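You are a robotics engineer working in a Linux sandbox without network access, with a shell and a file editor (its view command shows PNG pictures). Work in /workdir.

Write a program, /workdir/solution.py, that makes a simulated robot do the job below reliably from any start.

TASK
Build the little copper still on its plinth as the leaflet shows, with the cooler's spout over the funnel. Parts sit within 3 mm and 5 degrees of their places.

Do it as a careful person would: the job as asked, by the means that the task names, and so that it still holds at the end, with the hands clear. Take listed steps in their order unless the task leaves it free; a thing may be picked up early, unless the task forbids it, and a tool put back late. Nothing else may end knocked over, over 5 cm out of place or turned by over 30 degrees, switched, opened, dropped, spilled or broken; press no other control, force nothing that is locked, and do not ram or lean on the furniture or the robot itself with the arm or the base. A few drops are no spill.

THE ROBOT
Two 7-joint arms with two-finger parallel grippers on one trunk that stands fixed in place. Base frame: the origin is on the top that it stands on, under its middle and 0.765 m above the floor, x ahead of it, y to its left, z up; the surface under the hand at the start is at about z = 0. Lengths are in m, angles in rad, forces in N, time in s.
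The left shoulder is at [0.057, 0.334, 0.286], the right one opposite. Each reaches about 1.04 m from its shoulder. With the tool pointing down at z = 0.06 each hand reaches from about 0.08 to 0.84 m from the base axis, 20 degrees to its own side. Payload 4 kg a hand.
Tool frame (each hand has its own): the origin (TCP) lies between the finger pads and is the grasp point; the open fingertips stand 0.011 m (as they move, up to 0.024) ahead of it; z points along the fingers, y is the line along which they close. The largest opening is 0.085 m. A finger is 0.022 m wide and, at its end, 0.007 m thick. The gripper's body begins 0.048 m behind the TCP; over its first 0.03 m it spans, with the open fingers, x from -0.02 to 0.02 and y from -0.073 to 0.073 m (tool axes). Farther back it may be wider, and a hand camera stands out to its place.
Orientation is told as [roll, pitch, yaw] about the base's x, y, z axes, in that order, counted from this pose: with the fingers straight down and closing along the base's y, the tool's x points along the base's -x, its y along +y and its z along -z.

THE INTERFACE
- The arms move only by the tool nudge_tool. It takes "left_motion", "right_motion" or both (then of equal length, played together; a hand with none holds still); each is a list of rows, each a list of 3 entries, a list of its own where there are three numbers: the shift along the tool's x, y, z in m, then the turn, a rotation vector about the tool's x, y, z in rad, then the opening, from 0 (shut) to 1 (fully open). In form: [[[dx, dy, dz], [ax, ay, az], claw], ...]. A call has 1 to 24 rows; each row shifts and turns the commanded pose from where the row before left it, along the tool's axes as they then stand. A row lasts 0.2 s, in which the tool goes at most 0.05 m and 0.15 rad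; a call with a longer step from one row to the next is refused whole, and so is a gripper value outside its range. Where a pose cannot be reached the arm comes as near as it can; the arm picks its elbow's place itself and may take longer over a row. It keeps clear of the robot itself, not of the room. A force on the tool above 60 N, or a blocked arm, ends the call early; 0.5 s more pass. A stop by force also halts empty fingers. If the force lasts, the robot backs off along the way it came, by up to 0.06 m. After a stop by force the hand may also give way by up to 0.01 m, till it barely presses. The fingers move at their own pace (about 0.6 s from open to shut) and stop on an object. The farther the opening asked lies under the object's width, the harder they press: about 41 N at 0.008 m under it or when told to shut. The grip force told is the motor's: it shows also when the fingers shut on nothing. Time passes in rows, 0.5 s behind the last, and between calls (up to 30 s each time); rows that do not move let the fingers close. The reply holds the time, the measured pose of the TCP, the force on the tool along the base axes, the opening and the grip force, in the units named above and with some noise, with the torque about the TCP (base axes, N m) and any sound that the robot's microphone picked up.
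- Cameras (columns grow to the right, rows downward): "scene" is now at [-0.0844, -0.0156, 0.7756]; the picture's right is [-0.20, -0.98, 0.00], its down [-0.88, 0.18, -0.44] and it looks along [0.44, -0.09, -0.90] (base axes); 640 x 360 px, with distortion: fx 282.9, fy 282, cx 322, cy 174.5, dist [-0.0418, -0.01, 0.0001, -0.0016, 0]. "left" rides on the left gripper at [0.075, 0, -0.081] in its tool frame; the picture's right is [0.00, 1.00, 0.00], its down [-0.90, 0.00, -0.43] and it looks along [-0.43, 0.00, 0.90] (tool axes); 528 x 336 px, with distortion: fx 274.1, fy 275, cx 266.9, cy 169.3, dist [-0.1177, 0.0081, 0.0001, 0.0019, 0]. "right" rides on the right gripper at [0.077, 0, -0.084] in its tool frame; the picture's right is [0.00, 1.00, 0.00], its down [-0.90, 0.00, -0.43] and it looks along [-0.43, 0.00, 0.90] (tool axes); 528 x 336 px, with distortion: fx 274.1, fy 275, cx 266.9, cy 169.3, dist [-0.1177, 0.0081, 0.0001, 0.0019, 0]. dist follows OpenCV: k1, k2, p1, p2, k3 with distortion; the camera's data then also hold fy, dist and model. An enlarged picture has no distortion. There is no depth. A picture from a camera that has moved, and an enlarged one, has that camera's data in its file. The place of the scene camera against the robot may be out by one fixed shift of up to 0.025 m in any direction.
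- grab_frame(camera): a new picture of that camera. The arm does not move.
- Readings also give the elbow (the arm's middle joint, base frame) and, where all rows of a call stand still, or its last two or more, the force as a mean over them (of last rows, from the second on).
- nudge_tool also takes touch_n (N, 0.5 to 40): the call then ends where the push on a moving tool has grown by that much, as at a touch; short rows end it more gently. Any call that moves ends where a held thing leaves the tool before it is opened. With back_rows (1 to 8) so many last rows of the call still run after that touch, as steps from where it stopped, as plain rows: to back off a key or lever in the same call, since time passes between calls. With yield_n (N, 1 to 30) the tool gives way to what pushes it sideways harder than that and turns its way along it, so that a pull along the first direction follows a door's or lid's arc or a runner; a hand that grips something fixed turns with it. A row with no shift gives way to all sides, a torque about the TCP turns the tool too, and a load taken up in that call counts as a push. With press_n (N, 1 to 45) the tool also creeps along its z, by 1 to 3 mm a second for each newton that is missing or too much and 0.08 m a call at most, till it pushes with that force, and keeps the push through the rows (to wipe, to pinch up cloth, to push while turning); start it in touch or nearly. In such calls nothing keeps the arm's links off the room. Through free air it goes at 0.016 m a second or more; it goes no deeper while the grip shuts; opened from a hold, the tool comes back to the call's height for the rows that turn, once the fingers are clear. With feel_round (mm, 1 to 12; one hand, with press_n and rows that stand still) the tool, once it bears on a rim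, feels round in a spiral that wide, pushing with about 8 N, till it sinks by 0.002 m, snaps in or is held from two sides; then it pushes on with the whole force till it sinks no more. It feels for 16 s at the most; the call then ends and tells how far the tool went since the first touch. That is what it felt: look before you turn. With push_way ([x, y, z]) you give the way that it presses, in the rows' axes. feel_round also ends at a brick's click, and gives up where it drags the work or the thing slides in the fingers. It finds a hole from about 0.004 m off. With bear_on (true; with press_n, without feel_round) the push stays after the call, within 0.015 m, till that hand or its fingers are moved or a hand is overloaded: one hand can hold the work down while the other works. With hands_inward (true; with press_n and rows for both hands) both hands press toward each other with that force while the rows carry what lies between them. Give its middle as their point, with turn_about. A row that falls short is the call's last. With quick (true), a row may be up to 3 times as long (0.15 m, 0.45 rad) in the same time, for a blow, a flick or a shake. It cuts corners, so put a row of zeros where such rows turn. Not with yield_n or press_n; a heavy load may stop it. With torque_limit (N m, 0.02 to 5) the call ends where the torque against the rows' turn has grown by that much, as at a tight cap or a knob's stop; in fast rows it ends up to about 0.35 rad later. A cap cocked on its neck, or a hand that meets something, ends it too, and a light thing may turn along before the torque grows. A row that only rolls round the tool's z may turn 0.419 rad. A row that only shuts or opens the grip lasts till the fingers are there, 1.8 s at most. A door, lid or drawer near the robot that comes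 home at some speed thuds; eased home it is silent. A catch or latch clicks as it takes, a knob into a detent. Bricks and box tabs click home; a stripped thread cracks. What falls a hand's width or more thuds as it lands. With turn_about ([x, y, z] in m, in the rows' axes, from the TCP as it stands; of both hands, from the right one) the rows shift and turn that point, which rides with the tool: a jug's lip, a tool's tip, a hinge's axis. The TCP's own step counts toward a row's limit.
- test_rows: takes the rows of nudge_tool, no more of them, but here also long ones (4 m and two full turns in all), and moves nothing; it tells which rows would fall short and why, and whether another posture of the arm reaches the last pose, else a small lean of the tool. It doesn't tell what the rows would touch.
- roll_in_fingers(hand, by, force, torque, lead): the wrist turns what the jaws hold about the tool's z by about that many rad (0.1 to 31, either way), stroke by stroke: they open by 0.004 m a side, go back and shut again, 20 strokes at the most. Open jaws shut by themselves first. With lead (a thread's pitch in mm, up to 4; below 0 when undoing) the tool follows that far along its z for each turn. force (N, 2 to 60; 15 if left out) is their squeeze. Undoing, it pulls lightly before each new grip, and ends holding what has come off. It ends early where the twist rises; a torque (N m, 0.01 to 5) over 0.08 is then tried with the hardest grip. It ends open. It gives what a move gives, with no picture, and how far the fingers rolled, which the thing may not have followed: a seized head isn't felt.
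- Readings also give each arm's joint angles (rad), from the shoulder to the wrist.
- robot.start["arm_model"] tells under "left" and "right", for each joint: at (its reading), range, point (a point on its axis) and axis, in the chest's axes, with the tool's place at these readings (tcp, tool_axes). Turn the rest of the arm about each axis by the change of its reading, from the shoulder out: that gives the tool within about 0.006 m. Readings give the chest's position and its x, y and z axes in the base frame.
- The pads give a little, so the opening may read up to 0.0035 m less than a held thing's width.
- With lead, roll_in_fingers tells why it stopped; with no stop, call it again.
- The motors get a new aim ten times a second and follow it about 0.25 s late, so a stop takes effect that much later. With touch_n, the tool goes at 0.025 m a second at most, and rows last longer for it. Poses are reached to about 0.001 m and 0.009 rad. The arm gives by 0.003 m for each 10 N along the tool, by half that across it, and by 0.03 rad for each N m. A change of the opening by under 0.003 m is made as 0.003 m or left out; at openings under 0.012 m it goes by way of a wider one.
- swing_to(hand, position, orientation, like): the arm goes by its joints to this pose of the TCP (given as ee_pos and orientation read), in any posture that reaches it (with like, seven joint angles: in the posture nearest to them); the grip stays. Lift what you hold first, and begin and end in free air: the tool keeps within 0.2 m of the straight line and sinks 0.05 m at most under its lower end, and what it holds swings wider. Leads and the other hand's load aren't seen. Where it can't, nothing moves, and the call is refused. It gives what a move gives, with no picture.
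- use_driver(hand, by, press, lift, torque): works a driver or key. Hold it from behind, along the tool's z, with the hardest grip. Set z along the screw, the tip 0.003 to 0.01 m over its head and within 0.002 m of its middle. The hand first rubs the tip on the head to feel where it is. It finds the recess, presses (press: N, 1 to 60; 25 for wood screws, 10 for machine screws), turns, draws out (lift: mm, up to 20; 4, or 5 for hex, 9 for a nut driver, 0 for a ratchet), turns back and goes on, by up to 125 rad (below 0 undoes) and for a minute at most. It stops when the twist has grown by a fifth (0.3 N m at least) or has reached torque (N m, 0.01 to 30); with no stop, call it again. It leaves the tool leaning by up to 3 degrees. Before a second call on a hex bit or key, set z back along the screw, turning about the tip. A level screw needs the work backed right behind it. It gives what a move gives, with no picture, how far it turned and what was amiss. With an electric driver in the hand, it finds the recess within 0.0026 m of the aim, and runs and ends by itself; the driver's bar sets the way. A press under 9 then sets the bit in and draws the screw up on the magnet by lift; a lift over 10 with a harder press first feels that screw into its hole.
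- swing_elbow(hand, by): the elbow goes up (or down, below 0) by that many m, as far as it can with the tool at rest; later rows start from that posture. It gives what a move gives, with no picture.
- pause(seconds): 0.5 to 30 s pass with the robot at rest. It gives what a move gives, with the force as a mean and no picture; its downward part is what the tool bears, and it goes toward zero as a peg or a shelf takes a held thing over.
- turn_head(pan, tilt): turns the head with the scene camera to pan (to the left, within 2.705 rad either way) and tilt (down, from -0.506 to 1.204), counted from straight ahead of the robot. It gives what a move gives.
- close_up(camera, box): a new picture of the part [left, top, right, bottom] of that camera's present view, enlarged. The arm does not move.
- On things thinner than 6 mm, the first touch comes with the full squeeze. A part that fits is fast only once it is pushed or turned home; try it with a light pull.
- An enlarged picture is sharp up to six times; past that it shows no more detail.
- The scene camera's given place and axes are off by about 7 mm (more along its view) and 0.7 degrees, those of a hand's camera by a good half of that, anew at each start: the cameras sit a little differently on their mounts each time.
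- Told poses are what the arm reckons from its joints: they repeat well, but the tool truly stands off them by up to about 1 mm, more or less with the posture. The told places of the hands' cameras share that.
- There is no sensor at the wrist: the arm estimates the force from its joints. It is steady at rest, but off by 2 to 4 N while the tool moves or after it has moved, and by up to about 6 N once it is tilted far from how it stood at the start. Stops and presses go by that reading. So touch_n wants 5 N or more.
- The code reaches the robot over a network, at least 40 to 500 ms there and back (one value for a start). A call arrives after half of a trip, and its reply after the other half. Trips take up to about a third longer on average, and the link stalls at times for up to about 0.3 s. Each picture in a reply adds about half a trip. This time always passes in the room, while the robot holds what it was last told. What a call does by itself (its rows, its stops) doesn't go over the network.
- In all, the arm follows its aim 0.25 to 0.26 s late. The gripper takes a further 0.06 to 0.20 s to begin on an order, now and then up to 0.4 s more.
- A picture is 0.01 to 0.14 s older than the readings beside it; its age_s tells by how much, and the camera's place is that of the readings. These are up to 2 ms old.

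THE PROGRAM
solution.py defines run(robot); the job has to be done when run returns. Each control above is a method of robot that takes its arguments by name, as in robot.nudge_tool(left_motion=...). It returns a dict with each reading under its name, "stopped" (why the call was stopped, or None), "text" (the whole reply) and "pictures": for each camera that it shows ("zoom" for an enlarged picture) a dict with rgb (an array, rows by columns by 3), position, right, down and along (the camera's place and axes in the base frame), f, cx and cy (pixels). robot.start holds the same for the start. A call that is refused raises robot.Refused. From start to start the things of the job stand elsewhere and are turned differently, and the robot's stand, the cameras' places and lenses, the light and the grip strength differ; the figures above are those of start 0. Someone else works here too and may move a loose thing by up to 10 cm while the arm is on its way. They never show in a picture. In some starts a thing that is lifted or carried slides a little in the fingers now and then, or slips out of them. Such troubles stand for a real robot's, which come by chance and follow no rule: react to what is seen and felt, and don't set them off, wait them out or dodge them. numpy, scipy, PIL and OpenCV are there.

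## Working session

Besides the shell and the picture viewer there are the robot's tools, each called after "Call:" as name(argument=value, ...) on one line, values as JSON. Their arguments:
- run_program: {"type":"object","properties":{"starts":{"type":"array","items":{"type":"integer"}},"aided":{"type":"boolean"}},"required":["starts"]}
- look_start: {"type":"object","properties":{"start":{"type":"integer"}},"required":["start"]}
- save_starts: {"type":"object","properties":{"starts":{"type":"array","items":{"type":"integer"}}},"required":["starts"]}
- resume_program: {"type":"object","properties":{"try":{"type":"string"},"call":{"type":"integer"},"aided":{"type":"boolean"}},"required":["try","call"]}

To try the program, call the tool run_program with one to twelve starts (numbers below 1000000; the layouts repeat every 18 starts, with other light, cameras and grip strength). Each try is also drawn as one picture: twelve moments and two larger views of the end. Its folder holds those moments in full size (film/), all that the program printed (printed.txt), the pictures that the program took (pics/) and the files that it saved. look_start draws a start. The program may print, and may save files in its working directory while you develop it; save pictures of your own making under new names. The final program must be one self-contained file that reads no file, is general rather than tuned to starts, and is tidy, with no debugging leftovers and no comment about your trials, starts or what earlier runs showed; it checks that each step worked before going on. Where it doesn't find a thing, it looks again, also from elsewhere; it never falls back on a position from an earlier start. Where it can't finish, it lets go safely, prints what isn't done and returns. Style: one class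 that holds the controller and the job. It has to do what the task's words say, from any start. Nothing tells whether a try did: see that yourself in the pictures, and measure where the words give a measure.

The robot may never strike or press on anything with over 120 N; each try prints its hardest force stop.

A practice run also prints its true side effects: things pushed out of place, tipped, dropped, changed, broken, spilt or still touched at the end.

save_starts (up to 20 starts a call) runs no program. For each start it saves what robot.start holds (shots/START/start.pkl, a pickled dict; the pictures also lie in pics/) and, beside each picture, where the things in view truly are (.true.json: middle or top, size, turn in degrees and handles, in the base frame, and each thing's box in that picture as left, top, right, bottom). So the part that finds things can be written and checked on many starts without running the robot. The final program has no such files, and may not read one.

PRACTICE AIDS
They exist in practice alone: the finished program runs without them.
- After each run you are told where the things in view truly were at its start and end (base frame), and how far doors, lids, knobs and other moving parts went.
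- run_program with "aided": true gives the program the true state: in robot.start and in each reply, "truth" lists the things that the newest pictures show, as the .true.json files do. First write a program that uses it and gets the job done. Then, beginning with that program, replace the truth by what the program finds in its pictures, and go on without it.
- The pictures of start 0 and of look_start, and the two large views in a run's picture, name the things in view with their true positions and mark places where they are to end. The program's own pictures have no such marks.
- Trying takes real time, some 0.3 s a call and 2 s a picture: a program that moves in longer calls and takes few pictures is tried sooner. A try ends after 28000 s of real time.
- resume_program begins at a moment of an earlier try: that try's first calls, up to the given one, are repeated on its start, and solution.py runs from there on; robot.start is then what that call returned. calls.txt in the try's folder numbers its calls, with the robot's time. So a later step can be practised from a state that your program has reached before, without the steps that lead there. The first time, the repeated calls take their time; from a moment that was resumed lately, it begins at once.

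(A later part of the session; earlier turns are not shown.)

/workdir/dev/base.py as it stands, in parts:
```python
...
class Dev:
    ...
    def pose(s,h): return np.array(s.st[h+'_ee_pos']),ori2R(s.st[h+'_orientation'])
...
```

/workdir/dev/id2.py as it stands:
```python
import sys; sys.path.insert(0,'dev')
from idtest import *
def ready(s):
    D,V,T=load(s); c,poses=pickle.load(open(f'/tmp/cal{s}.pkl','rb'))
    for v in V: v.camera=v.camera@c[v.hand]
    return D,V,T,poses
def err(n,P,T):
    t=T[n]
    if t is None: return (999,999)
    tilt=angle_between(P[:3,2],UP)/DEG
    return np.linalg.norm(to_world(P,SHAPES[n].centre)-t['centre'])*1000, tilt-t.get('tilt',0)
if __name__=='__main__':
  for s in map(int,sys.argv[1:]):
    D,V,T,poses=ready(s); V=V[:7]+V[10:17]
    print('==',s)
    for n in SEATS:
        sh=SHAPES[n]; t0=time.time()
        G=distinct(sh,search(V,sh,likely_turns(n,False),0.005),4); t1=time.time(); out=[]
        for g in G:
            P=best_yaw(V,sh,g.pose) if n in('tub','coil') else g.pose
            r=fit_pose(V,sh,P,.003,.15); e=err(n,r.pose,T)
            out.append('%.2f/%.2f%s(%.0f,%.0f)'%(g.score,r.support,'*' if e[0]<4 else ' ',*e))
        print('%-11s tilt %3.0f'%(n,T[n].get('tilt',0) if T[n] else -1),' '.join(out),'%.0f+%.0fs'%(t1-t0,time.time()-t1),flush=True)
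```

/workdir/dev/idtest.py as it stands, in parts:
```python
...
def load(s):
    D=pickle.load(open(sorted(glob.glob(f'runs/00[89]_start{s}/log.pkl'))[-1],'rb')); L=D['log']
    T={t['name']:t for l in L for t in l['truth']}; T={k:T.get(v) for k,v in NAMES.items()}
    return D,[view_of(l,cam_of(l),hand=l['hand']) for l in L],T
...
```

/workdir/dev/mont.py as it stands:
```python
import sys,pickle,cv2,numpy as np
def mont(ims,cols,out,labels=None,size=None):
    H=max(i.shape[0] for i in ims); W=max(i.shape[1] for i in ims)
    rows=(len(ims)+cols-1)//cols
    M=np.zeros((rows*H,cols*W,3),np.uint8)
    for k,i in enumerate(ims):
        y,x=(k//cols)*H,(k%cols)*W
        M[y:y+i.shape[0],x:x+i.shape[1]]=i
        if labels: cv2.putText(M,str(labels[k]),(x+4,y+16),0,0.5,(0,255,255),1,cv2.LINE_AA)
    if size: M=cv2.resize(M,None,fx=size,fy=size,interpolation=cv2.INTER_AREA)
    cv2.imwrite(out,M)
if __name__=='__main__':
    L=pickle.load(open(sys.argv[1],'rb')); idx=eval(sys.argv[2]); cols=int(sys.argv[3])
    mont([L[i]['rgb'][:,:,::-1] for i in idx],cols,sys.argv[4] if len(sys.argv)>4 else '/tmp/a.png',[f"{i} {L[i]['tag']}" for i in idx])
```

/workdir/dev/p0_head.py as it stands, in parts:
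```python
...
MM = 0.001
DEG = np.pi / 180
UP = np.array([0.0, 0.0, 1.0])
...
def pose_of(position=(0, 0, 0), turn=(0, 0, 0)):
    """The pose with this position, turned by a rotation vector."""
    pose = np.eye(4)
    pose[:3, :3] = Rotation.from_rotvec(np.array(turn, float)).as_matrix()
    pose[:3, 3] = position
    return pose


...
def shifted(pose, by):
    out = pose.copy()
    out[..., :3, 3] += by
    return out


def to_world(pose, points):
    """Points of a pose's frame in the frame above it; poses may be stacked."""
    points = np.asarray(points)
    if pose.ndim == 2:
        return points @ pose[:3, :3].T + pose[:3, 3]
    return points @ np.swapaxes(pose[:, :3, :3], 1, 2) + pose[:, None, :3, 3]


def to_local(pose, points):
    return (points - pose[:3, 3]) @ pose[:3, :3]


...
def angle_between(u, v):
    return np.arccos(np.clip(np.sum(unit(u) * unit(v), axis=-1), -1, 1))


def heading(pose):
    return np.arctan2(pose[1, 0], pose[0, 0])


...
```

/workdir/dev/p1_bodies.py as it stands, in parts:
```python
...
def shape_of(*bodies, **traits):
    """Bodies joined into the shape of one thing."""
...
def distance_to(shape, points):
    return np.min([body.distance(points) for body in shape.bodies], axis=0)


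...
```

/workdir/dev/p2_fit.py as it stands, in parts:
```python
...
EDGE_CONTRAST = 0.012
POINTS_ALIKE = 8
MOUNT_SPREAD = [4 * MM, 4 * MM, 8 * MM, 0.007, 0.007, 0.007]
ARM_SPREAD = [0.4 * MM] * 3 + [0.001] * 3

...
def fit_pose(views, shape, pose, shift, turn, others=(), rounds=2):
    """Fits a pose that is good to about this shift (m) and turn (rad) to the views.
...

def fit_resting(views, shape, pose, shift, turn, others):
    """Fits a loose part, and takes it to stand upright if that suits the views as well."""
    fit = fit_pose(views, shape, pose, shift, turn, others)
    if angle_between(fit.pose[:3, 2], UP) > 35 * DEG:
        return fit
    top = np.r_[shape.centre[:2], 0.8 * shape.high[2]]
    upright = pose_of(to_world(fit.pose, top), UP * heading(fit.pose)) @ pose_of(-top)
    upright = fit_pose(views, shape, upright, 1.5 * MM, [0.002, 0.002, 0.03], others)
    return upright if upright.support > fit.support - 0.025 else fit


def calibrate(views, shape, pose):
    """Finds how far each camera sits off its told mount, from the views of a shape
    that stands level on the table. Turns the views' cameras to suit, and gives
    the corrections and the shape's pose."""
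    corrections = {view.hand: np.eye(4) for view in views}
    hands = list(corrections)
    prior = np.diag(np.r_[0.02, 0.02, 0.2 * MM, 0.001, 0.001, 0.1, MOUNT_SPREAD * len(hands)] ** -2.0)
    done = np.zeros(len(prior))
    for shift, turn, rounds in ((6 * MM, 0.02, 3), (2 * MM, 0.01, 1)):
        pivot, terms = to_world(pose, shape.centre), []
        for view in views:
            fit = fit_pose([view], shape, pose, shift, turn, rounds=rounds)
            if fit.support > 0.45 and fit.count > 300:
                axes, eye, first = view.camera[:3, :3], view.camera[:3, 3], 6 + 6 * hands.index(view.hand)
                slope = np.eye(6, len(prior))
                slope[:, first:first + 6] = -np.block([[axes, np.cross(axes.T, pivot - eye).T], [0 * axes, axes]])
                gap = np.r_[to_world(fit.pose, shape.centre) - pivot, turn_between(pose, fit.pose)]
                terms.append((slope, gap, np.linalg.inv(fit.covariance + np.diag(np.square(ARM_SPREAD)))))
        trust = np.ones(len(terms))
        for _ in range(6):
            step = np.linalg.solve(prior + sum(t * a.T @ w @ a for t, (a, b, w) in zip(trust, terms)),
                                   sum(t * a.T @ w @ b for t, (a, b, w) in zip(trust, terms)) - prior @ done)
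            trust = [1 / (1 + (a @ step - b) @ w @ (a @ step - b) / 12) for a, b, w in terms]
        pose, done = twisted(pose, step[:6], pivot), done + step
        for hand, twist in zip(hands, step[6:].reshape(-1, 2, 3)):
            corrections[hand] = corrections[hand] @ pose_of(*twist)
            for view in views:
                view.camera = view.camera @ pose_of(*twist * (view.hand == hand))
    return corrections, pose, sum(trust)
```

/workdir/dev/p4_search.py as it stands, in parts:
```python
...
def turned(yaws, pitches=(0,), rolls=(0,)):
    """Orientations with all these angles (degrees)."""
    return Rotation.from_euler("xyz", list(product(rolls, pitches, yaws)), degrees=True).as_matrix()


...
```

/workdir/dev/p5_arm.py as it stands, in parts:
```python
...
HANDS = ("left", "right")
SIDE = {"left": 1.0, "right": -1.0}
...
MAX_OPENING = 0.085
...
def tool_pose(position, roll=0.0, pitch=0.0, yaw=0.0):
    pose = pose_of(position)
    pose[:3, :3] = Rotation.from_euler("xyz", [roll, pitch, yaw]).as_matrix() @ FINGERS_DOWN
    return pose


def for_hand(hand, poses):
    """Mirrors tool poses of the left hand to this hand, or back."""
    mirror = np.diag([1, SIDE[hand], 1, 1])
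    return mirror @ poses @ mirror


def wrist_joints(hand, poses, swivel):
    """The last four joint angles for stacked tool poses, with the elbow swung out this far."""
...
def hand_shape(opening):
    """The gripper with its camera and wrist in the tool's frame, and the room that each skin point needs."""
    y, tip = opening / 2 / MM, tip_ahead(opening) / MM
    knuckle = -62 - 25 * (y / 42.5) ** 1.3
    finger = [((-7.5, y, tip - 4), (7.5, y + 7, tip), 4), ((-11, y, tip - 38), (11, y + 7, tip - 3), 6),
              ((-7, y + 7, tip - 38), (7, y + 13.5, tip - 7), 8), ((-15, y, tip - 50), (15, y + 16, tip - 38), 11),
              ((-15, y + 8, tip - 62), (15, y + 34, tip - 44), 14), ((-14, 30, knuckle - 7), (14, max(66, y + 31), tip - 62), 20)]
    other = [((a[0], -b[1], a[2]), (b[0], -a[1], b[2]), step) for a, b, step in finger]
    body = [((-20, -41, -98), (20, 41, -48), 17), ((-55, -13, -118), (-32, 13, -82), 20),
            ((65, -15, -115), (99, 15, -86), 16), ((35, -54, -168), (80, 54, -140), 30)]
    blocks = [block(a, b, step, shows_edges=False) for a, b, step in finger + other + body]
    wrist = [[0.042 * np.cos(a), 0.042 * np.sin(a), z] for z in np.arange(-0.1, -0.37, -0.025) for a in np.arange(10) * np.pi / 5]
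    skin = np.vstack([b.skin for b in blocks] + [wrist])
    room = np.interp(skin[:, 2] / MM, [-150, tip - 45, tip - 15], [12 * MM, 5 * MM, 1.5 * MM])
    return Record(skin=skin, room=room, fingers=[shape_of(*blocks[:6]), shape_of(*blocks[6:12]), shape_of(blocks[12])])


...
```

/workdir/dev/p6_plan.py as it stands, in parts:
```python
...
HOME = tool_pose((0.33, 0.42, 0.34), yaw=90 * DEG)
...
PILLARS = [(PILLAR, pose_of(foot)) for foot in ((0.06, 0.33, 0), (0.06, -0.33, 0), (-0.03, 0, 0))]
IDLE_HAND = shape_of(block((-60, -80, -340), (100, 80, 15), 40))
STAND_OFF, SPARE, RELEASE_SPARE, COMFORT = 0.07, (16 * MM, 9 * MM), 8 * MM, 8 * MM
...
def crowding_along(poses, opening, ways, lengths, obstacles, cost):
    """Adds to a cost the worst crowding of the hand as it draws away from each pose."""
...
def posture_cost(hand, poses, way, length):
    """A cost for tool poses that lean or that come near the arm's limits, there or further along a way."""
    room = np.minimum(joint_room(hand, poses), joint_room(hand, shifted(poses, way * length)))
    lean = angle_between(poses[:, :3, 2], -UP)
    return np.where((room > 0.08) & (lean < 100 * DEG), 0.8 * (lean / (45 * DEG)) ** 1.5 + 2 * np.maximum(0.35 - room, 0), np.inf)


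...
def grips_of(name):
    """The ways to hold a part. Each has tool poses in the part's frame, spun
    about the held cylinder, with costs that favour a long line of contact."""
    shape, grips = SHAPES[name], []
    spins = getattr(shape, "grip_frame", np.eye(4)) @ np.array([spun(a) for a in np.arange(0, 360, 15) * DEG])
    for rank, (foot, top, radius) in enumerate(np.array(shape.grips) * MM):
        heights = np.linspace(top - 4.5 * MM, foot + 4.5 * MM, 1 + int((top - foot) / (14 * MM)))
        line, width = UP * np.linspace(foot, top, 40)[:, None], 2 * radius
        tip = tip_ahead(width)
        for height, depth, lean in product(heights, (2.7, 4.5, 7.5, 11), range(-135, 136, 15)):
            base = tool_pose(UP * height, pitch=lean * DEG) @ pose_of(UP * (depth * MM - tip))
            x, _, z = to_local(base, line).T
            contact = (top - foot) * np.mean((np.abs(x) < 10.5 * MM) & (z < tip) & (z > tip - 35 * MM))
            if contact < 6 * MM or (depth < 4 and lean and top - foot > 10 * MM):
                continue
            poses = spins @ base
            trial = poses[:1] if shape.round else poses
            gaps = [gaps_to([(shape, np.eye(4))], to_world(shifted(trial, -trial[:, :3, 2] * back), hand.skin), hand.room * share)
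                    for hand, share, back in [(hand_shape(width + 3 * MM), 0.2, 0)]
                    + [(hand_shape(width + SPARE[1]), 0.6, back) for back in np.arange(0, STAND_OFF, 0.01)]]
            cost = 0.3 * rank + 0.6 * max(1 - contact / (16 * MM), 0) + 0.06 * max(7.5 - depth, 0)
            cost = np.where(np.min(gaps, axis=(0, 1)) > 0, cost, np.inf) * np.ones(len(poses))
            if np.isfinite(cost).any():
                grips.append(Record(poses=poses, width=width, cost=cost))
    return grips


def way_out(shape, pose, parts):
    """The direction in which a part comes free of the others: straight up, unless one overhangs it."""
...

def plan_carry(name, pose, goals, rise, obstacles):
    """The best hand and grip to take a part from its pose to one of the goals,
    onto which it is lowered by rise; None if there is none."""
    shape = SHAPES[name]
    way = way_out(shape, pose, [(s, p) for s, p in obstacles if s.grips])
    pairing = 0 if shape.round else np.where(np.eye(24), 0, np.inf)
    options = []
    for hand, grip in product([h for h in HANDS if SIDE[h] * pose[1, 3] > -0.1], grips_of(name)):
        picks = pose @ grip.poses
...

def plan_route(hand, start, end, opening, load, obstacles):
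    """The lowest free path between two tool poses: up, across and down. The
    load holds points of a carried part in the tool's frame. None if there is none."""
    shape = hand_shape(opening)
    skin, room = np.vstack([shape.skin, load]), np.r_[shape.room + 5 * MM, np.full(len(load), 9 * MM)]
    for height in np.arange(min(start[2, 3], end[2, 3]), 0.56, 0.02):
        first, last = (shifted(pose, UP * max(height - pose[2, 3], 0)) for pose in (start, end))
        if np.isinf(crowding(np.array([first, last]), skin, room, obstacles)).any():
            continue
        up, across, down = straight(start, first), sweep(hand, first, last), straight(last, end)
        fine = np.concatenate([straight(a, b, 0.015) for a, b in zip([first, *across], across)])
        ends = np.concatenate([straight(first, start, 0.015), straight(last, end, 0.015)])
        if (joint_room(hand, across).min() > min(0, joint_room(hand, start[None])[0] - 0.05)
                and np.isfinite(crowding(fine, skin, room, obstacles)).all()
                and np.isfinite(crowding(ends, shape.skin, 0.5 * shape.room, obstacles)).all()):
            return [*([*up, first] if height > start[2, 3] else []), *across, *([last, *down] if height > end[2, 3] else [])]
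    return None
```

```bash
cd /workdir && cat > /tmp/edit.py <<'E'
s=open('dev/p6_plan.py').read()
old=s[s.index('def plan_carry'):s.index('def plan_route')]
new='''def seat_of(name, poses):
    """Where a part belongs, from the poses of the things that take it."""
    _, *hosts = SEATS[name]
    points = np.array([to_world(poses[host], np.multiply(point, MM)) for host, point, _ in hosts])
    own = np.mean([point for _, _, point in hosts], axis=0) * MM
    yaw = heading(poses["plinth"]) if len(hosts) == 1 else np.arctan2(*(points[1] - points[0])[1::-1])
    return pose_of(points.mean(axis=0), UP * yaw) @ pose_of(-own)


def resting_poses(name, lying, poses):
    """A few poses at which a part can be put aside on the free spots of the trays."""
    shape, spots = SHAPES[name], []
    obstacles = [(SHAPES[other], pose) for other, pose in poses.items() if other != name and "tray" not in other]
    for tray in ("boiler tray", "cooler tray"):
        grid = to_world(poses[tray], np.array(list(product(range(-10, 91, 20), range(-60, 61, 20), [8]))) * MM)
        column = grid[:, None] + UP * np.arange(0.005, 0.06, 0.01)[:, None]
        free = np.min([distance_to(s, to_local(p, column)).min(axis=1) for s, p in obstacles + bushes_of(tray, poses[tray])], axis=0)
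        spots += [grid[k] for k in np.argsort(-np.minimum(free, 0.07) - 0.05 * grid[:, 0])[:1] if free[k] > shape.reach + 4 * MM]
    turns = turned(range(0, 360, 45), [90]) if lying else turned(range(0, 360 if not shape.round else 1, 45))
    rests = []
    for spot, turn in product(spots, turns):
        rest = np.eye(4)
        rest[:3] = np.c_[turn, spot - turn @ shape.centre - UP * ((shape.skin - shape.centre) @ turn[2]).min()]
        rests.append(rest)
    return rests


def bushes_of(tray, pose):
    return [(shape_of(body), pose) for body in SHAPES[tray].bodies[2:]]


def placing_cost(places, width, rise, obstacles, cost):
    """Adds to a cost the crowding of the hand as it lowers a part, lets go and draws back."""
    cost = crowding_along(places, width, UP, np.linspace(0, rise, 4), obstacles, cost)
    return crowding_along(places, width + RELEASE_SPARE, -places[:, :3, 2], (0, 0.015, 0.035, STAND_OFF), obstacles, cost)


def plan_carry(name, pose, goals, rise, obstacles, shunned):
    """The best hand and grip to take a part from its pose to one of the goals,
    onto which it is lowered by rise; None if there is none. Grips like the
    shunned tool poses are taken only for want of others."""
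    shape = SHAPES[name]
    way = way_out(shape, pose, [(s, p) for s, p in obstacles if s.grips])
    pairing = 0 if shape.round else np.where(np.eye(24), 0, np.inf)
    options = []
    for hand, grip in product([h for h in HANDS if SIDE[h] * pose[1, 3] > -0.1], grips_of(name)):
        picks = pose @ grip.poses
        taking = grip.cost + posture_cost(hand, picks, -picks[:, :3, 2], STAND_OFF) + (SIDE[hand] * pose[1, 3] < 0) * 0.3
        taking += sum(np.sum(picks[:, :3, :3] * tried[:3, :3], axis=(1, 2)) > 2.7 for tried in shunned)
        for goal in goals if np.isfinite(taking).any() else ():
            places = goal @ grip.poses
            spin = [wrist_joints(hand, poses, 0)[3] for poses in (picks, places)]
            between = pairing + 0.05 * np.abs(spin[0][:, None] - spin[1]) + 0.02 * np.abs(spin[1])
            putting = posture_cost(hand, places, UP, rise + 0.05)
            options.append(((taking[:, None] + between + putting).min(), hand, grip, goal, taking, between, putting))

    best = Record(cost=np.inf)
    for bound, hand, grip, goal, taking, between, putting in sorted(options, key=lambda option: option[0]):
        if bound >= best.cost - 0.05:
            break
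        picks, places = pose @ grip.poses, goal @ grip.poses
        putting = np.where((taking[:, None] + between + putting).min(axis=0) < best.cost, putting, np.inf)
        putting = placing_cost(places, grip.width, rise, obstacles, putting)
        taking = np.where((taking[:, None] + between + putting).min(axis=1) < best.cost, taking, np.inf)
        taking = crowding_along(picks, grip.width, way, (0, 0.012, 0.03, 0.05), obstacles, taking)
        for rank, spare in enumerate(SPARE):
            opening = min(grip.width + spare, MAX_OPENING)
            total = between + putting + 0.4 * rank + crowding_along(
                picks, opening, -picks[:, :3, 2], (0, 0.01, 0.022, 0.036, 0.052, STAND_OFF), obstacles, taking)[:, None]
            if total.min() < best.cost:
                i, j = np.unravel_index(total.argmin(), total.shape)
                best = Record(cost=total.min(), name=name, hand=hand, width=grip.width, opening=opening, way=way,
                              grip=grip.poses[i], goal=goal, place=places[j])
    return best if np.isfinite(best.cost) else None


'''
s=s.replace(old,new); open('dev/p6_plan.py','w').write(s)
E
python /tmp/edit.py
cat > dev/plantest.py <<'E'
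import sys; sys.path.insert(0,'dev')
from id2 import *
def desc(T): 
    return '%3.0f'%(angle_between(T[:3,2],-UP)/DEG)
for s in map(int,sys.argv[1:]):
    poses=pickle.load(open(f'/tmp/found{s}.pkl','rb')); at={h:for_hand(h,HOME) for h in HANDS}; out=[]; t00=time.time()
    for n in SEATS:
        obst=PILLARS+[(SHAPES[k],p) for k,p in poses.items() if k!=n]; goal=seat_of(n,poses); rise=SEATS[n][0]*MM; t0=time.time()
        p=plan_carry(n,poses[n],[goal],rise,obst,[]); tag=''
        if p is None or p.cost>4:
            tag='[%s]'%(p and '%.1f'%p.cost)
            for lying in (False,True):
                q=plan_carry(n,poses[n],resting_poses(n,lying,poses),0.01,obst,[])
                if q:
                    tag+='[rest%d %.1f %s>%s]'%(lying,q.cost,desc(poses[n]@q.grip),desc(q.place)); poses[n]=q.goal; p=plan_carry(n,poses[n],[goal],rise,obst,[]); break
        if p is None: out.append(n+tag+' NONE'); poses[n]=goal; continue
        t1=time.time(); pick=poses[n]@p.grip; h=p.hand
        for o in HANDS:
            if o!=h: at[o]=for_hand(o,HOME); obst=obst+[(IDLE_HAND,at[o])]
        r1=plan_route(h,at[h],pick@pose_of((0,0,-STAND_OFF)),p.opening,np.zeros((0,3)),obst+[(SHAPES[n],poses[n])])
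        load_=to_local(p.grip,SHAPES[n].skin)
        r2=plan_route(h,shifted(pick,p.way*.06),shifted(p.place,UP*(rise+.025)),p.width,load_,obst)
        at[h]=p.place@pose_of((0,0,-STAND_OFF)); poses[n]=goal
        out.append('%s%s %s w%.0f %.1f %s>%s%s%s'%(n[:4],tag,h[0],p.width*1000,p.cost,desc(pick),desc(p.place),'' if r1 else ' NOROUTE1','' if r2 else ' NOROUTE2')+(' (%.0f+%.0fs)'%(t1-t0,time.time()-t1) if time.time()-t0>6 else ''))
    print(s,'%.0fs'%(time.time()-t00),' | '.join(out),flush=True)
E
export OMP_NUM_THREADS=1 OPENBLAS_NUM_THREADS=1
time (python dev/plantest.py 2 5 12 3 7 > /tmp/o1.txt 2>&1 &  python dev/plantest.py 9 14 15 8 11  > /tmp/o2.txt 2>&1; wait); cat /tmp/o1.txt /tmp/o2.txt
```

```text
2 34s lamp[None][rest1 2.2  39> 30] NONE | flas r w19 1.6  39> 15 | wick[None][rest0 1.0  15> 15] l w24 2.4   0>  0 | funn r w32 1.2  30> 30 | stov l w58 0.8  28> 30 | pede r w52 0.8  15> 15 | boil l w46 0.3  23>  0 | tub r w58 0.1   0>  0 | seal[None] NONE | coil r w19 0.6  15> 15 | colu l w54 0.1   0>  0 | bask l w12 0.5   0>  0 | head r w19 0.2   0>  0 | pipe r w11 0.1   6>  6 | ther l w26 1.3  15> 15
5 31s lamp[None][rest0 1.2  15> 15] l w40 1.8   0>  0 | flas r w36 0.5  15> 15 | wick[None][rest0 2.8  44> 45] l w24 2.8   0>  0 | funnel[None][rest1 2.4  46> 15] NONE | stov l w58 0.9  30> 30 | pede r w52 1.8  40> 45 | boil l w46 0.0   0>  0 | tub r w58 0.2   4> 15 | seal[None] NONE | coil r w19 1.3  22> 30 | colu l w54 0.2  15>  0 | bask l w12 0.5   0>  0 | head r w19 0.2   0>  0 | pipe r w11 0.1   6>  6 | ther l w26 1.0  15> 15
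12 24s lamp[None][rest0 1.0  15> 15] l w40 1.4   0>  0 | flas r w36 0.5  15> 15 | wick[None] NONE | funn r w32 0.9   0>  0 | stov l w58 1.1  31> 30 | pede r w52 1.0  30> 30 | boil l w46 0.3  20>  0 | tub r w58 0.1   0>  0 | seal[None] NONE | coil r w19 0.6  15> 15 | colu l w54 0.3  15> 15 | bask l w12 0.5   0>  0 | head r w19 0.2   0>  0 | pipe r w11 0.1   6>  6 | ther l w26 1.0  15> 15
3 42s lamp[None][rest0 0.9  15> 15] l w40 1.5   0>  0 | flas[None][rest1 3.0  33> 30] l w19 3.4  47> 45 (25+0s) | wick[None][rest0 1.6  30> 30] l w24 2.6   0>  0 | funn r w32 1.4  30> 30 | stov l w58 0.8  26> 30 | pede r w52 1.8  39> 45 | boil l w46 0.0   0>  0 | tub r w58 0.1   0>  0 | seal[None] NONE | coil r w19 0.6  15> 15 | colu l w54 0.1   0>  0 | bask l w12 0.5   0>  0 | head r w19 0.5  15> 15 | pipe r w11 0.1   6>  6 | ther l w26 1.6  30> 30
7 15s lamp[None][rest0 1.2  15> 15] l w40 1.3   0>  0 | flas r w36 0.7  15> 15 | wick l w24 2.7   0>  0 | funn r w32 0.6  15> 15 | stov l w58 1.3  33> 45 | pede r w52 0.5  15> 15 | boil l w46 0.0   0>  0 | tub r w58 0.2   0>  0 | seal[None] NONE | coil r w19 0.7  15> 15 | colu l w54 0.0   0>  0 | bask l w12 0.5   0>  0 | head r w19 0.2   0>  0 | pipe r w11 0.2   6>  6 | ther l w26 0.6   0>  0
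9 30s lamp l w40 1.3   0>  0 | flas r w36 1.0  30> 30 | wick[None][rest0 1.4  15> 15] l w24 2.3   0>  0 | funn r w32 1.9  30> 30 | stov l w58 0.9  30> 30 | pede r w52 2.0  40> 45 | boil l w46 0.2  18>  0 | tub r w58 0.1   0>  0 | seal[None] NONE | coil r w19 0.6  15> 15 | colu l w54 0.0   0>  0 | bask l w12 0.5   0>  0 | head r w19 0.2   0>  0 | pipe r w11 0.2   6>  6 | ther l w26 1.3  15> 15
14 17s lamp[None][rest0 0.9  15> 15] l w40 1.4   0>  0 | flas r w36 0.5  15> 15 | wick[None][rest0 0.8  15> 15] l w24 2.5   0>  0 | funn r w32 1.3  30> 30 | stov l w58 0.9  30> 30 | pede r w52 1.8  40> 45 | boil l w46 0.0   0>  0 | tub r w58 0.1   0>  0 | seal[None] NONE | coil r w19 0.6  15> 15 | colu l w54 0.0   0>  0 | bask l w12 0.5   0>  0 | head r w19 0.2   0>  0 | pipe r w11 0.1   6>  6 | ther l w26 1.0  15> 15
15 19s lamp[None][rest0 1.0  15> 15] l w40 1.2   0>  0 | flas r w36 0.5  15> 15 | wick[None] NONE | funn r w32 1.0  31>  0 | stov l w58 0.4  19> 15 | pede r w52 0.9  15> 15 | boil l w46 0.0   0>  0 | tub r w58 0.0   0>  0 | seal[None] NONE | coil r w19 0.6  15> 15 | colu l w54 0.3  15> 15 | bask l w12 0.5   0>  0 | head r w19 0.2   0>  0 | pipe r w11 0.1   6>  6 | ther l w26 1.3  15> 15
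8 18s lamp[None][rest0 1.3  15> 15] l w40 1.4   0>  0 | flas r w36 0.5  15> 15 | wick[None][rest0 3.2  30> 30] l w24 2.4   0>  0 | funn r w32 2.4  30> 30 | stov l w58 0.9  30> 30 | pede r w52 1.0  30> 30 | boil l w46 0.0   0>  0 | tub r w58 0.1   0>  0 | seal[None] NONE | coil r w19 0.6  15> 15 | colu l w54 0.2   0>  0 | bask l w12 0.5   0>  0 | head r w19 0.2   0>  0 | pipe r w11 0.2   6>  6 | ther l w26 1.5  15> 15
11 25s lamp[None][rest0 0.9  15> 15] l w40 1.4   0>  0 | flas r w19 1.1  15> 15 | wick[None][rest0 1.5  30> 30] l w24 2.4   0>  0 | funnel[None] NONE | stov l w58 0.8  24> 30 | pede r w52 0.5  15> 15 | boil l w46 0.0   0>  0 | tub r w58 0.8  15> 15 | seal[None] NONE | coil r w19 0.3   0>  0 | colu l w54 0.2   0>  0 | bask l w12 0.5   0>  0 | head r w19 0.2   0>  0 | pipe r w11 0.2   6>  6 | ther l w26 0.9   8> 15
real	2m28.634s
user	4m14.661s
sys	0m0.313s
```

```bash
cd /workdir && cat > /tmp/edit.py <<'E'
s=open('dev/p6_plan.py').read()
old=s[s.index('        for height, depth, lean in product'):s.index('            poses = spins @ base')]
new='''        for height, depth, aside, lean in product(heights, (1.3, 2.5, 4.5, 7.5, 11), (0, 6), range(-135, 136, 15)):
            base = tool_pose(UP * height, pitch=lean * DEG) @ pose_of((np.sign(lean) * aside * MM, 0, depth * MM - tip))
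            x, _, z = to_local(base, line).T
            contact = (top - foot) * np.mean((np.abs(x) < 10 * MM) & (z < tip) & (z > tip - 35 * MM)) / MM
            if contact < 5.4 or depth < 0.07 * min(abs(lean), 60) or (aside and (not lean or top - foot > 15 * MM)):
                continue
'''
s=s.replace(old,new)
s=s.replace("cost = 0.3 * rank + 0.6 * max(1 - contact / (16 * MM), 0) + 0.06 * max(7.5 - depth, 0)","cost = 0.3 * rank + 0.04 * (max(16 - contact, 0) + max(7.5 - depth, 0) + aside) + 0.2 * max(8 - contact, 0) ** 2")
s=s.replace("np.linspace(foot, top, 40)","np.linspace(foot, top, 120)")
open('dev/p6_plan.py','w').write(s)
s=open('dev/p5_arm.py').read()
s=s.replace("finger = [((-7.5, y, tip - 4), (7.5, y + 7, tip), 4), ((-11, y, tip - 38), (11, y + 7, tip - 3), 6),","finger = [((-11, y, tip - 4), (11, y + 7, tip), 4), ((-11, y, tip - 38), (11, y + 7, tip - 4), 6),")
open('dev/p5_arm.py','w').write(s)
s=open('dev/p2_fit.py').read()
old=s[s.index('def fit_resting'):s.index('def calibrate')]
new='''def fit_resting(views, shape, pose, shift, turn, others):
    """Fits a loose part. It is taken to rest on the floor that it is close to,
    and to stand upright if that suits the views as well."""
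    def on_floor(pose, tilt):
        lowest = to_world(pose, shape.skin)[:, 2].min()
        floor = min(FLOORS, key=lambda z: abs(z - lowest))
        sink = (lowest - floor) * (abs(lowest - floor) < 3.5 * MM)
        sight = views[-1].camera[:3, 3] - to_world(pose, shape.centre)
        pose = shifted(pose, -sink * (sight / sight[2] if len(views) == 1 else UP))
        return fit_pose(views, shape, pose, [1.2 * MM, 1.2 * MM, 0.05 * MM if sink else 1.2 * MM], [tilt, tilt, 0.03], others)

    fit = on_floor(fit_pose(views, shape, pose, shift, turn, others).pose, 0.02)
    if angle_between(fit.pose[:3, 2], UP) > 35 * DEG:
        return fit
    top = np.r_[shape.centre[:2], 0.8 * shape.high[2]]
    upright = on_floor(pose_of(to_world(fit.pose, top), UP * heading(fit.pose)) @ pose_of(-top), 0.001)
    return upright if upright.support > fit.support - 0.03 else fit


'''
s=s.replace(old,new).replace("POINTS_ALIKE = 8\n","POINTS_ALIKE = 8\nFLOORS = (0, 8 * MM, 22 * MM)  # the table, a tray's mat, the plinth\n")
open('dev/p2_fit.py','w').write(s)
E
python /tmp/edit.py
cat > /tmp/t.py <<'E'
import sys; sys.path.insert(0,'dev')
from id2 import *
print({n:len(grips_of(n)) for n in SEATS})
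for s in map(int,sys.argv[1:]):
    D,V,T,_=ready(s); V=V[:7]+V[10:17]; F=pickle.load(open(f'/tmp/found{s}.pkl','rb')); o=[]
    for n in SEATS:
        F[n]=fit_resting(V,SHAPES[n],F[n],.0015,.05,[(SHAPES[k],p) for k,p in F.items() if k!=n]).pose
        o.append('%s(%.0f,%.0f,z%.0f)'%(n[:4],*err(n,F[n],T),to_world(F[n],SHAPES[n].skin)[:,2].min()*1000))
    print(s,*o); pickle.dump(F,open(f'/tmp/found{s}.pkl','wb'))
E
export OMP_NUM_THREADS=1 OPENBLAS_NUM_THREADS=1
time ( (python /tmp/t.py 2 5 12 3 7; python dev/plantest.py 2 5 12 3 7) > /tmp/o1.txt 2>&1 &  (python /tmp/t.py 9 14 15 8 11; python dev/plantest.py 9 14 15 8 11)  > /tmp/o2.txt 2>&1; wait); cat /tmp/o1.txt /tmp/o2.txt
```

```text
{'lamp': 125, 'flask': 192, 'wick': 125, 'funnel': 125, 'stove': 195, 'pedestal': 149, 'boiler': 70, 'tub': 191, 'seal': 125, 'coil': 107, 'column': 195, 'basket': 101, 'head': 62, 'pipe': 122, 'thermometer': 125}
2 lamp(1,-1,z0) flas(1,-0,z-0) wick(1,0,z8) funn(2,0,z8) stov(1,1,z0) pede(2,0,z8) boil(2,2,z-0) tub(1,0,z8) seal(1,0,z8) coil(2,0,z8) colu(1,0,z8) bask(1,0,z8) head(1,0,z8) pipe(2,0,z8) ther(1,0,z8)
5 lamp(2,0,z8) flas(1,0,z8) wick(2,0,z8) funn(2,0,z-0) stov(2,0,z8) pede(1,-0,z-0) boil(3,0,z8) tub(1,-0,z0) seal(2,0,z8) coil(3,1,z0) colu(2,0,z-0) bask(2,0,z8) head(1,0,z8) pipe(2,0,z8) ther(2,0,z8)
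12 lamp(1,0,z8) flas(1,0,z8) wick(0,2,z-0) funn(1,0,z8) stov(1,0,z0) pede(1,0,z8) boil(1,1,z0) tub(1,0,z8) seal(1,0,z8) coil(1,0,z8) colu(1,0,z8) bask(1,0,z8) head(1,0,z8) pipe(1,0,z8) ther(1,0,z8)
3 lamp(0,0,z8) flas(1,-0,z-0) wick(1,0,z8) funn(1,0,z8) stov(1,1,z0) pede(2,-1,z0) boil(1,0,z8) tub(1,0,z8) seal(1,0,z8) coil(2,0,z8) colu(0,0,z8) bask(1,0,z8) head(1,0,z8) pipe(2,0,z8) ther(1,0,z8)
7 lamp(0,0,z8) flas(1,0,z8) wick(1,0,z8) funn(1,0,z8) stov(4,1,z-4) pede(1,0,z8) boil(1,0,z8) tub(1,0,z8) seal(1,0,z8) coil(1,0,z8) colu(0,0,z8) bask(1,0,z8) head(2,0,z8) pipe(1,0,z8) ther(1,0,z8)
2 35s lamp[None][rest0 2.7  25> 45] l w40 1.5   0>  0 | flas r w19 1.6  24> 30 | wick[4.0][rest0 1.1  15> 15] l w24 2.5   0>  0 | funn r w32 1.2  30> 30 | stov l w58 0.9  28> 30 | pede r w52 0.8  15> 15 | boil l w46 0.3  23>  0 | tub r w58 0.1   0>  0 (6+0s) | seal[4.2][rest0 4.4  15> 15] l w56 3.5   0>  0 | coil r w19 0.7  15> 15 | colu l w54 0.1   0>  0 | bask l w12 0.8   0>  0 | head r w19 0.2   0>  0 | pipe r w11 0.2   6>  6 | ther l w26 1.3  15> 15
5 42s lamp l w40 2.5  15> 15 | flas r w36 0.5  15> 15 | wick[None][rest0 1.9  30> 30] l w24 2.8   0>  0 | funnel[None][rest1 4.5  46> 15] NONE | stov l w58 0.9  30> 30 | pede r w52 1.8  38> 45 | boil l w46 0.0   0>  0 | tub r w58 0.2   4> 15 | seal[4.2][rest0 4.4  15> 15] l w56 3.3   0>  0 | coil r w19 1.4  22> 30 | colu l w54 0.2  15>  0 | bask l w12 0.8   0>  0 | head r w19 0.2   0>  0 | pipe r w11 0.2   6>  6 | ther l w26 1.0  15> 15
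12 24s lamp l w40 2.4  15> 15 | flas r w36 0.5  15> 15 | wick[None] NONE | funn r w32 0.9   0>  0 | stov l w58 1.1  31> 30 | pede r w52 1.0  30> 30 | boil l w46 0.3  20>  0 | tub r w58 0.1   0>  0 | seal[4.2][rest0 4.4  15> 15] l w56 3.1   0>  0 | coil r w19 0.7  15> 15 | colu l w54 0.3  15> 15 | bask l w12 0.8   0>  0 | head r w19 0.2   0>  0 | pipe r w11 0.2   6>  6 | ther l w26 1.0  15> 15
3 54s lamp l w40 2.2  15> 15 | flask[None][rest1 2.8  33> 33] NONE | wick[5.1][rest0 1.8  30> 30] l w24 2.6   0>  0 | funn r w32 1.3  30> 30 | stov l w58 0.8  26> 30 | pede r w52 1.9  40> 45 | boil l w46 0.0   0>  0 | tub r w58 0.1   0>  0 | seal[4.3][rest0 4.5  15> 15] l w56 3.1   0>  0 | coil r w19 0.7  15> 15 | colu l w54 0.1   0>  0 | bask l w12 0.8   0>  0 | head r w19 0.5  15> 15 | pipe r w11 0.2   6>  6 | ther l w26 1.7  30> 30
7 13s lamp l w40 2.2  15> 15 | flas r w36 0.7  15> 15 | wick l w24 2.7   0>  0 | funn r w32 0.6  15> 15 | stov l w58 1.3  33> 45 | pede r w52 0.5  15> 15 | boil l w46 0.0   0>  0 | tub r w58 0.2   0>  0 | seal[4.1][rest0 4.3  15> 15] l w56 3.0   0>  0 | coil r w19 0.8  15> 15 | colu l w54 0.0   0>  0 | bask l w12 0.8   0>  0 | head r w19 0.2   0>  0 | pipe r w11 0.2   6>  6 | ther l w26 0.6   0>  0
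{'lamp': 125, 'flask': 192, 'wick': 125, 'funnel': 125, 'stove': 195, 'pedestal': 149, 'boiler': 70, 'tub': 191, 'seal': 125, 'coil': 107, 'column': 195, 'basket': 101, 'head': 62, 'pipe': 122, 'thermometer': 125}
9 lamp(1,3,z8) flas(1,0,z8) wick(4,0,z12) funn(2,1,z-0) stov(2,0,z8) pede(2,-0,z-0) boil(2,2,z-0) tub(2,0,z8) seal(2,2,z8) coil(2,0,z8) colu(1,0,z8) bask(1,0,z8) head(1,0,z8) pipe(3,1,z8) ther(3,0,z12)
14 lamp(1,0,z8) flas(1,0,z8) wick(1,0,z8) funn(1,0,z8) stov(1,0,z8) pede(1,-0,z-0) boil(1,0,z8) tub(2,0,z8) seal(1,0,z8) coil(1,0,z8) colu(1,0,z8) bask(1,0,z8) head(2,0,z8) pipe(2,0,z8) ther(1,0,z8)
15 lamp(1,0,z8) flas(1,0,z8) wick(1,0,z8) funn(1,1,z-0) stov(1,-0,z0) pede(0,0,z8) boil(1,0,z8) tub(1,0,z8) seal(1,0,z8) coil(1,0,z8) colu(1,0,z8) bask(1,0,z8) head(1,0,z8) pipe(1,0,z8) ther(1,0,z8)
8 lamp(2,0,z8) flas(2,0,z8) wick(1,0,z8) funn(2,0,z0) stov(2,0,z8) pede(2,0,z8) boil(2,0,z8) tub(2,0,z8) seal(1,0,z8) coil(1,0,z8) colu(1,0,z8) bask(1,0,z8) head(2,0,z8) pipe(2,0,z8) ther(1,0,z8)
11 lamp(1,0,z8) flas(0,0,z8) wick(1,0,z8) funn(1,0,z8) stov(0,-0,z-0) pede(1,0,z8) boil(1,0,z8) tub(1,0,z8) seal(1,0,z8) coil(1,0,z8) colu(0,0,z8) bask(1,0,z8) head(1,0,z8) pipe(2,0,z8) ther(2,7,z8)
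9 31s lamp l w40 1.4   3>  0 | flas r w36 1.1  30> 30 | wick l w24 3.9  15> 15 | funn r w32 2.1  30> 30 | stov l w58 0.9  30> 30 | pede r w52 2.2  40> 45 | boil l w46 0.3  18>  0 | tub r w58 0.2   0>  0 (6+0s) | seal l w56 3.8  13> 15 | coil r w19 0.7  15> 15 | colu l w54 0.0   0>  0 | bask l w12 0.8   0>  0 | head r w19 0.2   0>  0 | pipe r w11 0.2   7>  6 | ther l w26 1.3   0>  0
14 13s lamp l w40 2.2  15> 15 | flas r w36 0.6  15> 15 | wick l w24 3.7  15> 15 | funn r w32 1.3  30> 30 | stov l w58 0.9  30> 30 | pede r w52 1.8  38> 45 | boil l w46 0.0   0>  0 | tub r w58 0.1   0>  0 | seal[4.2][rest0 4.5  15> 15] l w56 3.0   0>  0 | coil r w19 0.8  15> 15 | colu l w54 0.0   0>  0 | bask l w12 0.8   0>  0 | head r w19 0.2   0>  0 | pipe r w11 0.2   6>  6 | ther l w26 1.0  15> 15
15 18s lamp l w40 2.4  15> 15 | flas r w36 0.5  15> 15 | wick[None] NONE | funn r w32 1.3  31>  0 | stov l w58 0.4  19> 15 | pede r w52 0.9  15> 15 | boil l w46 0.0   0>  0 | tub r w58 0.0   0>  0 | seal[4.2][rest0 4.5  15> 15] l w56 3.1   0>  0 | coil r w19 0.8  15> 15 | colu l w54 0.3  15> 15 | bask l w12 0.8   0>  0 | head r w19 0.2   0>  0 | pipe r w11 0.2   6>  6 | ther l w26 1.3  15> 15
8 14s lamp l w40 2.9  15> 15 | flas r w36 0.5   0>  0 | wick[None][rest0 2.7  30> 30] l w24 2.4   0>  0 | funn r w32 1.6  30> 30 | stov l w58 0.9  30> 30 | pede r w52 1.0  30> 30 | boil l w46 0.0   0>  0 | tub r w58 0.1   0>  0 | seal[4.3][rest0 4.5  15> 15] l w56 3.0   0>  0 | coil r w19 0.8  15> 15 | colu l w54 0.3   0>  0 | bask l w12 0.8   0>  0 | head r w19 0.2   0>  0 | pipe r w11 0.2   6>  6 | ther l w26 1.6  15> 15
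11 17s lamp l w40 2.2  15> 15 | flas r w19 1.1  15> 15 | wick[None][rest0 1.6  30> 30] l w24 2.5   0>  0 | funn r w32 3.2  30> 30 | stov l w58 0.8  24> 30 | pede r w52 0.5  15> 15 | boil l w46 0.0   0>  0 | tub r w58 0.8  15> 15 | seal[4.3][rest0 4.5  15> 15] l w56 3.3   0>  0 | coil r w19 0.3   0>  0 | colu l w54 0.2   0>  0 | bask l w12 0.8   0>  0 | head r w19 0.2   0>  0 | pipe r w11 0.2   6>  6 | ther l w26 0.9   9> 15
real	3m45.054s
user	6m10.551s
sys	0m0.560s
```

```bash
cd /workdir && ls shots/0 shots/0/pics; python - <<'E'
import sys; sys.path.insert(0,'dev')
from mont import mont; import pickle,cv2
ims=[pickle.load(open(f'shots/{s}/start.pkl','rb'))['pictures']['scene']['rgb'][:,:,::-1] for s in range(18)]
mont(ims,4,'/tmp/a.png',list(range(18)),0.62)
E
```

```text
shots/0:
pics
start.pkl

shots/0/pics:
000_left.json
000_left.png
000_left.true.json
000_right.json
000_right.png
000_right.true.json
000_scene.json
000_scene.png
000_scene.true.json
```

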